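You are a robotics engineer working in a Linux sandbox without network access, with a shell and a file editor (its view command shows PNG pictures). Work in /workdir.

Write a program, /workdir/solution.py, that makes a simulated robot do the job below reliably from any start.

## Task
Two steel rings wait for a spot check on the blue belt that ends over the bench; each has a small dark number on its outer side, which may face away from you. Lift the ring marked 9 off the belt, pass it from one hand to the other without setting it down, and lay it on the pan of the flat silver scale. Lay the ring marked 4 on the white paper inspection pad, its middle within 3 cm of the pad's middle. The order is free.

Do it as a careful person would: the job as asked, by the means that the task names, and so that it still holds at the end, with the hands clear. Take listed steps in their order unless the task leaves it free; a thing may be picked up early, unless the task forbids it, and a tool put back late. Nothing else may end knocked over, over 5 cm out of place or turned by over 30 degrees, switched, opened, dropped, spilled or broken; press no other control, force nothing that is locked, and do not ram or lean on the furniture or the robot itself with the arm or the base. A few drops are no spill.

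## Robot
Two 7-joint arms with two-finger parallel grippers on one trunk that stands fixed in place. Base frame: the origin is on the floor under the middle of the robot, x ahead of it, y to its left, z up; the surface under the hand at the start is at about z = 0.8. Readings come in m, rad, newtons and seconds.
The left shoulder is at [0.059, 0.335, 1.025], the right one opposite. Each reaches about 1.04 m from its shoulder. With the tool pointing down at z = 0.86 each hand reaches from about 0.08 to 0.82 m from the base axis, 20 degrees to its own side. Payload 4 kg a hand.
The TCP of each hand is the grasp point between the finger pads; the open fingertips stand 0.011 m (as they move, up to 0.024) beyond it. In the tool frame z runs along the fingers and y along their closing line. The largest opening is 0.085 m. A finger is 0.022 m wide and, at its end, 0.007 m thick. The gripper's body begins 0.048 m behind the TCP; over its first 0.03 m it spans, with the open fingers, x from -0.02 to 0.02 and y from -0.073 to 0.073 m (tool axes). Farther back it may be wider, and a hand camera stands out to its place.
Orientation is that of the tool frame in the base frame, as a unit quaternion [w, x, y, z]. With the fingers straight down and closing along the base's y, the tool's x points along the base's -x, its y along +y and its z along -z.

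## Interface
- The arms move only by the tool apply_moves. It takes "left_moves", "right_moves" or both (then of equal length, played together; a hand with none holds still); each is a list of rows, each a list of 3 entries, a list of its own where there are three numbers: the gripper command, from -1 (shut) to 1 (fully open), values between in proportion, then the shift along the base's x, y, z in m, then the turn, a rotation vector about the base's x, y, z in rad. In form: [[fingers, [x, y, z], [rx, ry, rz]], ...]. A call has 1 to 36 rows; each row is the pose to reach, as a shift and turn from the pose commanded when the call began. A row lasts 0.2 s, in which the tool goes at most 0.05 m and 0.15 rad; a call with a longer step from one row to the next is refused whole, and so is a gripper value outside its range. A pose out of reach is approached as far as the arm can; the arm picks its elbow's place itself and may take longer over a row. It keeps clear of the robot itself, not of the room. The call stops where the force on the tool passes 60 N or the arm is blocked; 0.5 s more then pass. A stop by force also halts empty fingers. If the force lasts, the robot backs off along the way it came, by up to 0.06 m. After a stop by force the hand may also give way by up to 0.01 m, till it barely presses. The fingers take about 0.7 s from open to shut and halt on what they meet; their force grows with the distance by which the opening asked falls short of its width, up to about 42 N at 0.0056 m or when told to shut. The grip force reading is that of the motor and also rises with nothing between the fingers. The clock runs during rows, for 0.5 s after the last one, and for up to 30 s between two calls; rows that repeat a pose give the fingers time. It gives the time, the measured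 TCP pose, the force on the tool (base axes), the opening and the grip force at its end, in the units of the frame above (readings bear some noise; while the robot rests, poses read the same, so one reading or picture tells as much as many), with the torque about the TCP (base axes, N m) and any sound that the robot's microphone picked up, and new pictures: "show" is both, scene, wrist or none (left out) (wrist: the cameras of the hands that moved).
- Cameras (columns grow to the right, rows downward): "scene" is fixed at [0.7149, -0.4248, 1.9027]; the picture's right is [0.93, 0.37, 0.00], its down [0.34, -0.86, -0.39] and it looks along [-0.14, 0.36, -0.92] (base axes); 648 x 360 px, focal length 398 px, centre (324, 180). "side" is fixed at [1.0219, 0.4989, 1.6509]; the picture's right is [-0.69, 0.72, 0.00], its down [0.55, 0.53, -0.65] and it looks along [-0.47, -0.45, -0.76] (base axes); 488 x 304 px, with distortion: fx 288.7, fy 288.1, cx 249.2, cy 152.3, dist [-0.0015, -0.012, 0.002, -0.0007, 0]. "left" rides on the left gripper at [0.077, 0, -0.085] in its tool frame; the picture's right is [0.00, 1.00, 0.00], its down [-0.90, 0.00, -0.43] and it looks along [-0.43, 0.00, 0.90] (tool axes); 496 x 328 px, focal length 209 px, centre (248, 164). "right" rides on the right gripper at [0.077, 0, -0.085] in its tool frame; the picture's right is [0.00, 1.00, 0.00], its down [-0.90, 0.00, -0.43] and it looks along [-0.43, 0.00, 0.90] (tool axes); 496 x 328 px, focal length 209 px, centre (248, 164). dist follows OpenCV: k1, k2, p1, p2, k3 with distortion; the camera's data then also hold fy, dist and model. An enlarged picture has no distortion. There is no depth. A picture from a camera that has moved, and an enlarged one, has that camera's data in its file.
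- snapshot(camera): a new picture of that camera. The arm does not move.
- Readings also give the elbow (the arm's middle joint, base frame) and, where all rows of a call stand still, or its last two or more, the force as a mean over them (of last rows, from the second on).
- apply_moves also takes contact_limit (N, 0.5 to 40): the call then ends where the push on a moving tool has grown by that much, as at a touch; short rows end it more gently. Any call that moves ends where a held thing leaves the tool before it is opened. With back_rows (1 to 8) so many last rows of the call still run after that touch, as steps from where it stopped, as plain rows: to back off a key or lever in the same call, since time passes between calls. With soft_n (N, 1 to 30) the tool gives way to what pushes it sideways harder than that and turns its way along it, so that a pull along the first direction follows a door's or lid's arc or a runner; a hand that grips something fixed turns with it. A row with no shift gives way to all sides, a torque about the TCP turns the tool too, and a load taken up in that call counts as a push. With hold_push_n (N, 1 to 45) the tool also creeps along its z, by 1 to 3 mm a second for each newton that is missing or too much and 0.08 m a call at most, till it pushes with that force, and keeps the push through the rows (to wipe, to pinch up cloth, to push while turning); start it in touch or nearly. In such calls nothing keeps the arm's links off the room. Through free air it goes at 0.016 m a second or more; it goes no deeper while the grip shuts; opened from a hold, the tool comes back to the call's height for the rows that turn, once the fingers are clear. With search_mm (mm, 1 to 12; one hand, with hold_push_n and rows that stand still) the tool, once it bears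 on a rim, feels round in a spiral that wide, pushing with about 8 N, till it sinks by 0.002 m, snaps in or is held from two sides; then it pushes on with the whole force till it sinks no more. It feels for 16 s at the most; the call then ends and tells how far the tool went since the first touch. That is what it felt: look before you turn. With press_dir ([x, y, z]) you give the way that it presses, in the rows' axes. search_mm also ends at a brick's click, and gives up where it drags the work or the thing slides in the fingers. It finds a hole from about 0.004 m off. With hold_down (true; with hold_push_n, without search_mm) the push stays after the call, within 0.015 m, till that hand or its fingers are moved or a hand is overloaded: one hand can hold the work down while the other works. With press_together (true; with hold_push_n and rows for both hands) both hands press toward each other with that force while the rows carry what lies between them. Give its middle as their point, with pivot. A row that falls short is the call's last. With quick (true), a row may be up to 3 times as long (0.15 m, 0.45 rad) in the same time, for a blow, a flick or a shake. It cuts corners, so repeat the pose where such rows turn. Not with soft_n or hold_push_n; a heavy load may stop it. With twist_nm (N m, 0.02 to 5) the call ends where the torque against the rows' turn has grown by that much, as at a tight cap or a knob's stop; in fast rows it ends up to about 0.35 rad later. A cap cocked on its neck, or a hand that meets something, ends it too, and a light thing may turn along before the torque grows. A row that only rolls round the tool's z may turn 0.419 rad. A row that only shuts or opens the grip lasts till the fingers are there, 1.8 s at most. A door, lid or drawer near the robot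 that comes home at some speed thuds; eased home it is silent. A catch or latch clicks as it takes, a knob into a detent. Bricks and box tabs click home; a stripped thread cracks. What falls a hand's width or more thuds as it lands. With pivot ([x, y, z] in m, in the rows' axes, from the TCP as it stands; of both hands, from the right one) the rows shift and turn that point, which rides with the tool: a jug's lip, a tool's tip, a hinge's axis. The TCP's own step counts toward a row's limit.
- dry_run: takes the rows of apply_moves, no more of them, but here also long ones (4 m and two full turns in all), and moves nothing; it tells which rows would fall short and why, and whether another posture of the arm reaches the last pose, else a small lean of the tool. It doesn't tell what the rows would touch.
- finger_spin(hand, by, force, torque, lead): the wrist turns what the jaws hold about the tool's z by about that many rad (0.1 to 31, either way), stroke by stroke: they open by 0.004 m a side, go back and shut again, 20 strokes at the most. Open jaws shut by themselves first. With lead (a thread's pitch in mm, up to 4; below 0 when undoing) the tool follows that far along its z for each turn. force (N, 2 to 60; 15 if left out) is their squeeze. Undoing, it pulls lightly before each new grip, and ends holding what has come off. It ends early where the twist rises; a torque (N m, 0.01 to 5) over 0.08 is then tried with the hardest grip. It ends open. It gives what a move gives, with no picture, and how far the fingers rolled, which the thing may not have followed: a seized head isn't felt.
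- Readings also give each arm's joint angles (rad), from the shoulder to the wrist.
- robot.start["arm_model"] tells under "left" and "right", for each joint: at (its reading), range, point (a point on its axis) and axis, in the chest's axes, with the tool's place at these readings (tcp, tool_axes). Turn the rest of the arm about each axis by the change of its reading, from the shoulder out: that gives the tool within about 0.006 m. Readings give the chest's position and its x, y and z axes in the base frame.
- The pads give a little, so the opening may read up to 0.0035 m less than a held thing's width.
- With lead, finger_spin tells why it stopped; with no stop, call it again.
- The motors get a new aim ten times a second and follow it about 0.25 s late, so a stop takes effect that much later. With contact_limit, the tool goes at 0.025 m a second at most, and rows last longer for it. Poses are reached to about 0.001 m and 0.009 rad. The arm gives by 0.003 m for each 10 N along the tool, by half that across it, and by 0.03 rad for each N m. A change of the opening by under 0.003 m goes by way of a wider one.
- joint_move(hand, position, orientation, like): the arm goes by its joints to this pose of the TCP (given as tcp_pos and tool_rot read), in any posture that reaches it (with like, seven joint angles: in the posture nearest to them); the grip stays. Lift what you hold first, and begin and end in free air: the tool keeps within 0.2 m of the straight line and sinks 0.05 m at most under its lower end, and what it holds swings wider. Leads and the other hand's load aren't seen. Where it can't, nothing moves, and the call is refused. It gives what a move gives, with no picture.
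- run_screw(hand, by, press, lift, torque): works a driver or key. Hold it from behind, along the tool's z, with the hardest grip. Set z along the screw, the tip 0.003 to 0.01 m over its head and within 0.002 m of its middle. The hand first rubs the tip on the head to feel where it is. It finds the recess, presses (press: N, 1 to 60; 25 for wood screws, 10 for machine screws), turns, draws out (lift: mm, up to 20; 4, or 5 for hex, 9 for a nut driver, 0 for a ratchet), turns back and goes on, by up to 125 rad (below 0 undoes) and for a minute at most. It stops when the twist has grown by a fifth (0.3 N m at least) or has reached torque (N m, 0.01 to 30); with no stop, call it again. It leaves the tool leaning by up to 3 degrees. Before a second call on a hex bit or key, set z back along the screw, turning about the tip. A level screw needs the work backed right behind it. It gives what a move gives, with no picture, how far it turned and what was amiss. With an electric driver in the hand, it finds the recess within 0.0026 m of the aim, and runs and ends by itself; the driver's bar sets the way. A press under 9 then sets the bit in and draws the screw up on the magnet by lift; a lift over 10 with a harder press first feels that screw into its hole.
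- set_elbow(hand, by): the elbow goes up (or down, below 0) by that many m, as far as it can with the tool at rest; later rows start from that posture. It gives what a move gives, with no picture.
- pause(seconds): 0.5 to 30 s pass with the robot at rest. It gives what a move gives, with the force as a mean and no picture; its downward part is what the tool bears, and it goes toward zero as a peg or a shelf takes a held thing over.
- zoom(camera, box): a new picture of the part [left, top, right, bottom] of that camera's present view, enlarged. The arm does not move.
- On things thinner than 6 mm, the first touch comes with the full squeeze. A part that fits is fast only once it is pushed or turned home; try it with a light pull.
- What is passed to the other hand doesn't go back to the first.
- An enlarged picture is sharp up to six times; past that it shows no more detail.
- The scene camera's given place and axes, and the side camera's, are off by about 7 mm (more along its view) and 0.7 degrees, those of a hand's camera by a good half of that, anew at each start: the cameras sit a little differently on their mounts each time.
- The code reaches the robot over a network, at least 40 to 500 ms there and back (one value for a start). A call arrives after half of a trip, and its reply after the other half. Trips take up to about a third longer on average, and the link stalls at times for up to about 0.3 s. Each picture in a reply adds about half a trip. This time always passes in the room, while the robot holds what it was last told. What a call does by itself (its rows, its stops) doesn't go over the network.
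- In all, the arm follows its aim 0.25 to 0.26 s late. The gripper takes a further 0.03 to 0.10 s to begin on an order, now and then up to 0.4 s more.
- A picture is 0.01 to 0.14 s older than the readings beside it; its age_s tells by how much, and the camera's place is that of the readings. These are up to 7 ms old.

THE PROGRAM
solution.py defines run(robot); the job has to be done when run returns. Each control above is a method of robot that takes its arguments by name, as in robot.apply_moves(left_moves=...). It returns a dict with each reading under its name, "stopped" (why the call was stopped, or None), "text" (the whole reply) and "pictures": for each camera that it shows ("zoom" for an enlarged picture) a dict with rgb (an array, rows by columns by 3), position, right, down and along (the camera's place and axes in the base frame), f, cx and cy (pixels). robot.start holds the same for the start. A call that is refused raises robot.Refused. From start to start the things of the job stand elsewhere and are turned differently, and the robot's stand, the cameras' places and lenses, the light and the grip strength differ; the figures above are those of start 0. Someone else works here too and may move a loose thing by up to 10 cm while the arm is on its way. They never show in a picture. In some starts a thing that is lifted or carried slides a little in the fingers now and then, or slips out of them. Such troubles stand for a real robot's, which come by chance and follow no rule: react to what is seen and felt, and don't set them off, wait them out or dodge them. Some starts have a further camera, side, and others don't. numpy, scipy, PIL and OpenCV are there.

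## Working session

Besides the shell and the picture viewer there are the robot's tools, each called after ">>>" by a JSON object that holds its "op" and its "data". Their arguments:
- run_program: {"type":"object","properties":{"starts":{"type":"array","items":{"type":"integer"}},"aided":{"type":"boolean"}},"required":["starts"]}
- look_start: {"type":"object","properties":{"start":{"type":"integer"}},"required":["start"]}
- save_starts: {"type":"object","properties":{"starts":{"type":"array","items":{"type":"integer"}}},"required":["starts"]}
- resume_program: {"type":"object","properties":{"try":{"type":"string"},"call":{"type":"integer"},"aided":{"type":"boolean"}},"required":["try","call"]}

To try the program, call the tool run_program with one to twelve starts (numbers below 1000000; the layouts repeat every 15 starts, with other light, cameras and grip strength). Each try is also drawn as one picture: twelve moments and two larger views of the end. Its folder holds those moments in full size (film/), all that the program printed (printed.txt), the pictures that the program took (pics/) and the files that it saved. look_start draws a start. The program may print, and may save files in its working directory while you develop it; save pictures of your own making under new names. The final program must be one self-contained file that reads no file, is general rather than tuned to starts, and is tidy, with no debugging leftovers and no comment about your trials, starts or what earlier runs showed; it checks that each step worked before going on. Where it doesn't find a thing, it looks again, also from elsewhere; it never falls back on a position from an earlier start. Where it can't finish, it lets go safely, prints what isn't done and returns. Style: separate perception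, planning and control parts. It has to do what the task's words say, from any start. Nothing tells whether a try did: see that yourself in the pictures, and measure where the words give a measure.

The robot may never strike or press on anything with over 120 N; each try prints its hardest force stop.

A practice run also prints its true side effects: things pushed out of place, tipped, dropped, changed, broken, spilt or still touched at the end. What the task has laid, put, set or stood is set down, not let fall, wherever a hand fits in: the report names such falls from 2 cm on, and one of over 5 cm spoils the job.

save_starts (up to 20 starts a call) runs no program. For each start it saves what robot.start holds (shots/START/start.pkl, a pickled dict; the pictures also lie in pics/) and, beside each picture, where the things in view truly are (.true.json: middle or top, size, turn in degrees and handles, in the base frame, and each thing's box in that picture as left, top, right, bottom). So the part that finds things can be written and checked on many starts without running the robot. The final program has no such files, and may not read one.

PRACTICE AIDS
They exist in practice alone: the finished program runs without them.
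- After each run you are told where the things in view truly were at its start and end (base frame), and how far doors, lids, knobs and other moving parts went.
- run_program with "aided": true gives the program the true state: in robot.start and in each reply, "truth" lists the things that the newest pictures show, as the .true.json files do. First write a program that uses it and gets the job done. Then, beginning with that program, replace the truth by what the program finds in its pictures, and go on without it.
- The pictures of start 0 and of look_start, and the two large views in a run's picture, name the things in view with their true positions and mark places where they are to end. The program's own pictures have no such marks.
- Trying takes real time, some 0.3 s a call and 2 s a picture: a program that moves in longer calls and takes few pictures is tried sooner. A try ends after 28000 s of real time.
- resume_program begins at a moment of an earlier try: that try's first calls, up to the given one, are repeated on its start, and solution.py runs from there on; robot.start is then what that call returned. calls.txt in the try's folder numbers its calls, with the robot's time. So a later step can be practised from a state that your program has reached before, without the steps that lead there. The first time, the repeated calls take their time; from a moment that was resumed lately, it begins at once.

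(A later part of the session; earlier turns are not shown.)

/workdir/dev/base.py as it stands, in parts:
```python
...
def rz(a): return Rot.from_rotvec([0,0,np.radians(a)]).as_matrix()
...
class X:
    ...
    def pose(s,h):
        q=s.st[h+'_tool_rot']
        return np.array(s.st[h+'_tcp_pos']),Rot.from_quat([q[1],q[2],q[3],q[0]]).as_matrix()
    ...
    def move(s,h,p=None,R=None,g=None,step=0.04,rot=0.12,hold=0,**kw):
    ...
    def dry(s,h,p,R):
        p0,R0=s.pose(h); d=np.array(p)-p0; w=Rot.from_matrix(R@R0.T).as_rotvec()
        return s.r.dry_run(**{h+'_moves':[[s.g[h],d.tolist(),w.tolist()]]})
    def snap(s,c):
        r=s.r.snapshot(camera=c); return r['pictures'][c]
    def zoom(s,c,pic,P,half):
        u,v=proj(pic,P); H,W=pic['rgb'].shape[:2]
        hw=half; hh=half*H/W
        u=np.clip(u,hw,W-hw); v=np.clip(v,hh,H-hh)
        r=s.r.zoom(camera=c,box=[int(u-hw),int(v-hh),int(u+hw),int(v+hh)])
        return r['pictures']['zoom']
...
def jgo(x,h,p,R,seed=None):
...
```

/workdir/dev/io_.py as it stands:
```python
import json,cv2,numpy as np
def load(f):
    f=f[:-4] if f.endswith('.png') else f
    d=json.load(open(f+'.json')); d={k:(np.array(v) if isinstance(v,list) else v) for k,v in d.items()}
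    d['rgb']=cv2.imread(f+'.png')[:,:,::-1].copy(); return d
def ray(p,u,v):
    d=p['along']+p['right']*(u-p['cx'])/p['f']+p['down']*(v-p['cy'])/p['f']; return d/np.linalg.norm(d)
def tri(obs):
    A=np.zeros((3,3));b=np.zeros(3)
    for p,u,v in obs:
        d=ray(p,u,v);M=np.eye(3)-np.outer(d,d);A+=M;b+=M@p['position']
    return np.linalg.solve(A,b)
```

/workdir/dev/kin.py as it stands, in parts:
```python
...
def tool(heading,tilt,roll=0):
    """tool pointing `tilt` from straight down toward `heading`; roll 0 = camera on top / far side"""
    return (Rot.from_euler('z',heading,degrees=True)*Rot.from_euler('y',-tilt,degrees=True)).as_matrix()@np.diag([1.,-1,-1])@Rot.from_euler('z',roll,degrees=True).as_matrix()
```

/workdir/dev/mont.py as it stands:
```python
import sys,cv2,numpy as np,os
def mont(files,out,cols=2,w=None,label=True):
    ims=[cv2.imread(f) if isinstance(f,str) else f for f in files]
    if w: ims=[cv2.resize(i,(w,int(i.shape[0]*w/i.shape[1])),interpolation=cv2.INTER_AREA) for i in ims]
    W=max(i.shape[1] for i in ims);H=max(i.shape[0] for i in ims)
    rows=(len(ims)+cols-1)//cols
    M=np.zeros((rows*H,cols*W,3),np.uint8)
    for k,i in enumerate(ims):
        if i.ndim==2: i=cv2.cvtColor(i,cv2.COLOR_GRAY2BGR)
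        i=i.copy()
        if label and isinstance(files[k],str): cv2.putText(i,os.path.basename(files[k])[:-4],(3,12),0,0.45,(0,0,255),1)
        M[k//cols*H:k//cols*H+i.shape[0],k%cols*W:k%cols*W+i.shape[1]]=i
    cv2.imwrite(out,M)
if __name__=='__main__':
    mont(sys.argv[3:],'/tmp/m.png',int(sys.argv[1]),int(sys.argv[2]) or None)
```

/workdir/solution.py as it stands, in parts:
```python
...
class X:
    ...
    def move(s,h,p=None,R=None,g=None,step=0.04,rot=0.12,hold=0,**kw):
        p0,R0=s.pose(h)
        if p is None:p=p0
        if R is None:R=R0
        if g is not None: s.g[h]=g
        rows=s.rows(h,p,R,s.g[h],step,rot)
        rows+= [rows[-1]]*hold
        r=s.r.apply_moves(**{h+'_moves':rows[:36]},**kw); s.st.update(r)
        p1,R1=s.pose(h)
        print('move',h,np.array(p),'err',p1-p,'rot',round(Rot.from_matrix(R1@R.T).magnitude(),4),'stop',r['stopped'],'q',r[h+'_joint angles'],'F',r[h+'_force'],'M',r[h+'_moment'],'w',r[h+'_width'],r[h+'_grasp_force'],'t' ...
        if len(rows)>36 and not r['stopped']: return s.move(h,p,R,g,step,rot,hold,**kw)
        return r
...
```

```bash
cd /workdir; cat >> dev/base.py <<'E'
def beltrings(truth):
    return sorted([t for t in truth if t['name']=='steel ring' and abs(t['centre'][2]-0.893)<0.005 and 0.15<t['centre'][1]<0.42 and t['centre'][0]<1.15],key=lambda t:t['centre'][0])
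def pinch(al,lean,d=0.02,r=0.033):
    RR=tool(al+90,lean); l=np.radians(lean)
    depth=0.022*np.cos(l)+0.011*np.sin(l)
    fwd=0.022*np.sin(l)-0.011*np.cos(l)
    hd=np.radians(al+90); h=np.array([np.cos(hd),np.sin(hd),0])
    back=d*np.tan(l); ahead=min(d/np.tan(l),0.022/np.cos(l)-back)
    mid=fwd+(ahead-back)/2
    return RR,r*np.array([np.cos(np.radians(al)),np.sin(np.radians(al)),0])+[0,0,0.013-d+depth]-h*mid
E
cat > dev/e4.py <<'E'
def run(robot):
    x=X(robot)
    rings=beltrings(robot.start['truth']); c=np.array(rings[0]['centre'])
    pan=[t for t in robot.start['truth'] if t['name']=='bench scale pan'][0]['top']
    TH=53
    R=tool(0,TH); g=c+[-0.004,0,0.010]
    jgo(x,'left',g+[0,0,0.07],R)
    p=x.snap('left'); x.zoom('left',p,c,110)
    x.move('left',g+[0,0,0.03],R)
    p=x.snap('left'); x.zoom('left',p,c,110)
    x.move('left',g,R,contact_limit=5)
    x.move('left',g=-1,hold=3)
    x.move('left',g+[0,0,0.05],R,hold=3)
    p=x.snap('left'); z=x.r.zoom(camera='left',box=[138,110,358,255]); print([t for t in z['truth'] if t['name']=='steel ring'])
    H=-70; C=np.array([0.45,0.05,0.94])
    x.move('left',C+rz(H)@[-0.004,0,0.010],tool(H,TH),hold=2)
    r=x.r.snapshot(camera='left'); t=min([t for t in r['truth'] if t['name']=='steel ring'],key=lambda t:np.linalg.norm(t['centre']-C)); print(t); C=np.array(t['centre'])
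    RR,o=pinch(H+40,30)
    x.move('right',g=-0.25)
    jgo(x,'right',C+o-RR[:,2]*0.10,RR)
    p=x.snap('right')
    for al in (30,40,50):
        for lean in (20,30,40):
            R2,o2=pinch(H+al,lean); print(al,lean,x.dry('right',C+o2,R2)['text'])
    x.move('right',C+o-RR[:,2]*0.04,RR)
    p=x.snap('right')
    x.move('right',C+o,RR,contact_limit=5)
    p=x.snap('right'); p=x.snap('left'); x.zoom('scene',robot.start['pictures']['scene'],C,60); x.zoom('side',robot.start['pictures']['side'],C,50)
    r=x.move('right',g=-1,hold=3); print(r['left_force'],r['left_moment'])
    r=x.move('left',g=1,hold=3); print(r['right_force'],r['right_moment'])
    pl,Rl=x.pose('left')
    x.move('left',pl-Rl[:,2]*0.05,Rl,contact_limit=5)
    x.move('left',pl-Rl[:,2]*0.1+[0,0.05,0.05],Rl)
    r=x.r.snapshot(camera='right'); t=min([t for t in r['truth'] if t['name']=='steel ring'],key=lambda t:np.linalg.norm(t['centre']-C)); print(t)
    RR,o=pinch(-20,30)
    x.move('right',np.array(pan)+o+[0,0,0.05],RR)
    x.snap('right')
    x.move('right',np.array(pan)+o+[0,0,0.005],RR,contact_limit=3)
    x.move('right',g=-0.25,hold=3)
    x.move('right',np.array(pan)+o+[0,0,0.12],RR)
    x.snap('right')
E
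cat dev/kin.py dev/base.py dev/e4.py > solution.py
```

```text
(no output)
```

>>> {"op": "run_program", "data": {"starts": [10], "aided": true}}

```text
start 10: the program ran to its end; ended at 50 s after 43 calls; force stops 0; side effects: none; picture: runs/005_start10/film.png
truly, at the start (base frame, m): steel ring middle [0.815, 0.298, 0.893], turned 152.0 degrees; bench scale pan top [0.408, -0.32, 0.818], turned -90.0 degrees; steel ring middle [0.655, 0.291, 0.893], turned -43.0 degrees; inspection pad middle [0.506, 0.045, 0.804], turned 25.0 degrees; height gauge lever middle [0.648, -0.193, 0.938], turned to -0.0 degrees (shut 0.0, open 60.0); gauge platen middle [0.65, -0.15, 0.838], slid to -0.0 (shut 0.0, open 0.055); height gauge middle [0.67, -0.15, 0.905], turned -90.0 degrees; bench scale middle [0.39, -0.32, 0.809], turned -90.0 degrees; height gauge zero button middle [0.735, -0.105, 0.839], slid to -0.0 (shut 0.0, open 0.004); rubber stamp middle [0.67, -0.295, 0.839], turned -90.0 degrees; bench scale tare button middle [0.304, -0.375, 0.819], slid to -0.0 (shut 0.0, open 0.002); gauge start button middle [0.775, -0.295, 0.864], slid to -0.0 (shut 0.0, open 0.004)
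truly, at the end (base frame, m): steel ring middle [0.815, 0.298, 0.893], turned 152.0 degrees; bench scale pan top [0.408, -0.32, 0.818], turned -90.0 degrees; steel ring middle [0.409, -0.316, 0.831], turned -109.0 degrees; inspection pad middle [0.506, 0.045, 0.804], turned 25.0 degrees; bench scale middle [0.39, -0.32, 0.809], turned -90.0 degrees; bench scale tare button middle [0.304, -0.375, 0.819], slid to -0.0 (shut 0.0, open 0.002); height gauge lever middle [0.648, -0.193, 0.938], turned to -0.0 degrees (shut 0.0, open 60.0); rubber stamp middle [0.67, -0.295, 0.839], turned -90.0 degrees; nail brush middle [0.7, -0.41, 0.817], turned -88.0 degrees; gauge platen middle [0.65, -0.15, 0.838], slid to -0.0 (shut 0.0, open 0.055); height gauge middle [0.67, -0.15, 0.905], turned -90.0 degrees; sponge middle [0.675, -0.535, 0.816]; gauge start button middle [0.775, -0.295, 0.864], slid to -0.0 (shut 0.0, open 0.004); height gauge zero button middle [0.735, -0.105, 0.839], slid to -0.0 (shut 0.0, open 0.004)
truly, parts that move: height gauge lever turns from 0 (shut) to 60 (open) degrees: -0 at the start, -0 to -0 on the way, -0 at the end; gauge platen slides from 0 (shut) to 55 (open) mm: -0 at the start, -0 to -0 on the way, -0 at the end; height gauge zero button slides from 0 (shut) to 4 (open) mm: -0 at the start, -0 to -0 on the way, -0 at the end; bench scale tare button slides from 0 (shut) to 2 (open) mm: -0 at the start, -0 to -0 on the way, -0 at the end; gauge start button slides from 0 (shut) to 4 (open) mm: -0 at the start, -0 to -0 on the way, -0 at the end; ramp roller turns from 0 (shut) to 360 (open) degrees: 0 at the start, 0 to 0 on the way, 0 at the end; ramp roller turns from 0 (shut) to 360 (open) degrees: 0 at the start, 0 to 0 on the way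, 0 at the end; ramp roller turns from 0 (shut) to 360 (open) degrees: 0 at the start, 0 to 0 on the way, 0 at the end
05 -0.0004 -0.0001] rot 0.0066 stop None q [0.436, 0.316, -0.175, 1.833, -0.321, 0.545, 0.7] F [0.6, -0.5, 0.0] M [-0.02, 0.03, 0.01] w 0.0315 0.2 t 29.8
move right [0.4763 0.0332 0.9526] err [0.0008 0.0006 0.0005] rot 0.0042 stop None q [0.45, 0.405, -0.19, 1.833, -0.332, 0.452, 0.707] F [-0.1, -0.8, 1.1] M [0.04, 0.05, 0.0] w 0.0315 0.0 t 32.2
move right [0.4771 0.0338 0.9531] err [-0.0012 -0.0008 -0.0011] rot 0.0217 stop None q [0.436, 0.407, -0.204, 1.836, -0.333, 0.452, 0.735] F [-1.4, -2.7, -0.7] M [0.05, -0.13, 0.71] w 0.0145 35.6 t 35.0
[2.4, 2.6, -3.2] [-0.1, 0.13, -0.61]
move left [0.4482 0.0547 0.9473] err [ 0.0001 -0.0006  0.0012] rot 0.0079 stop None q [-0.354, 0.487, -0.649, 2.246, 1.527, -0.49, -0.59] F [1.7, -0.1, 0.7] M [-0.03, -0.05, -0.04] w 0.0853 0.4 t 36.6
[-2.5, -0.3, 0.3] [-0.09, -0.06, 0.09]
move left [0.4348 0.0917 0.9786] err [ 0.0113 -0.033  -0.0273] rot 0.0032 stop stopped in row 1 (left hand): the force on the tool changed by as much as was asked; the commanded pose now lies on the row's line, as far along as the tool got q [-0.37, 0.475, -0.648, 2.251, 1.555, -0.503, -0.618] F [1.0, 1.0, -0.7] M [0.08, -0.03, 0.1] w 0.0853 0.1 t 37.9
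move left [0.4212 0.1792 1.0587] err [ 0.0004 -0.0013 -0.0005] rot 0.0073 stop None q [-0.717, 0.131, -0.478, 2.136, 2.107, -1.073, -1.054] F [-0.4, 1.3, 1.1] M [-0.03, 0.01, 0.0] w 0.0853 0.0 t 39.6
{'name': 'steel ring', 'centre': [0.45, 0.058, 0.934], 'size': [0.08, 0.08, 0.026], 'yaw': -119.0, 'tilt': 1, 'foot_top_z': [0.921, 0.948]}
move right [ 0.4381 -0.3338  0.8856] err [ 0.0011 -0.0007  0.0006] rot 0.0027 stop None q [-0.789, 0.476, -0.476, 2.075, -0.492, 0.703, 1.967] F [-0.1, 0.9, 0.5] M [-0.09, -0.09, 0.0] w 0.0135 35.7 t 43.2
move right [ 0.4381 -0.3338  0.8406] err [-0.0003  0.0013  0.0084] rot 0.0034 stop stopped in row 2 (right hand): the force on the tool changed by as much as was asked; the commanded pose now lies on the row's line, as far along as the tool got q [-0.785, 0.569, -0.487, 2.117, -0.503, 0.578, 2.018] F [-0.3, -0.6, 0.0] M [-0.09, -0.09, 0.02] w 0.0132 35.7 t 46.0
move right [ 0.4378 -0.3325  0.849 ] err [ 0.0001 -0.0001 -0.0011] rot 0.0085 stop None q [-0.789, 0.576, -0.487, 2.112, -0.504, 0.583, 2.021] F [0.2, -0.5, 0.8] M [-0.01, 0.03, -0.02] w 0.0318 0.1 t 48.6
move right [ 0.4381 -0.3338  0.9556] err [-0.0005 -0.0035  0.0013] rot 0.0063 stop None q [-0.82, 0.33, -0.485, 1.974, -0.463, 0.934, 1.873] F [-0.8, -1.1, 0.2] M [0.0, -0.02, -0.01] w 0.0318 0.1 t 49.9
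```

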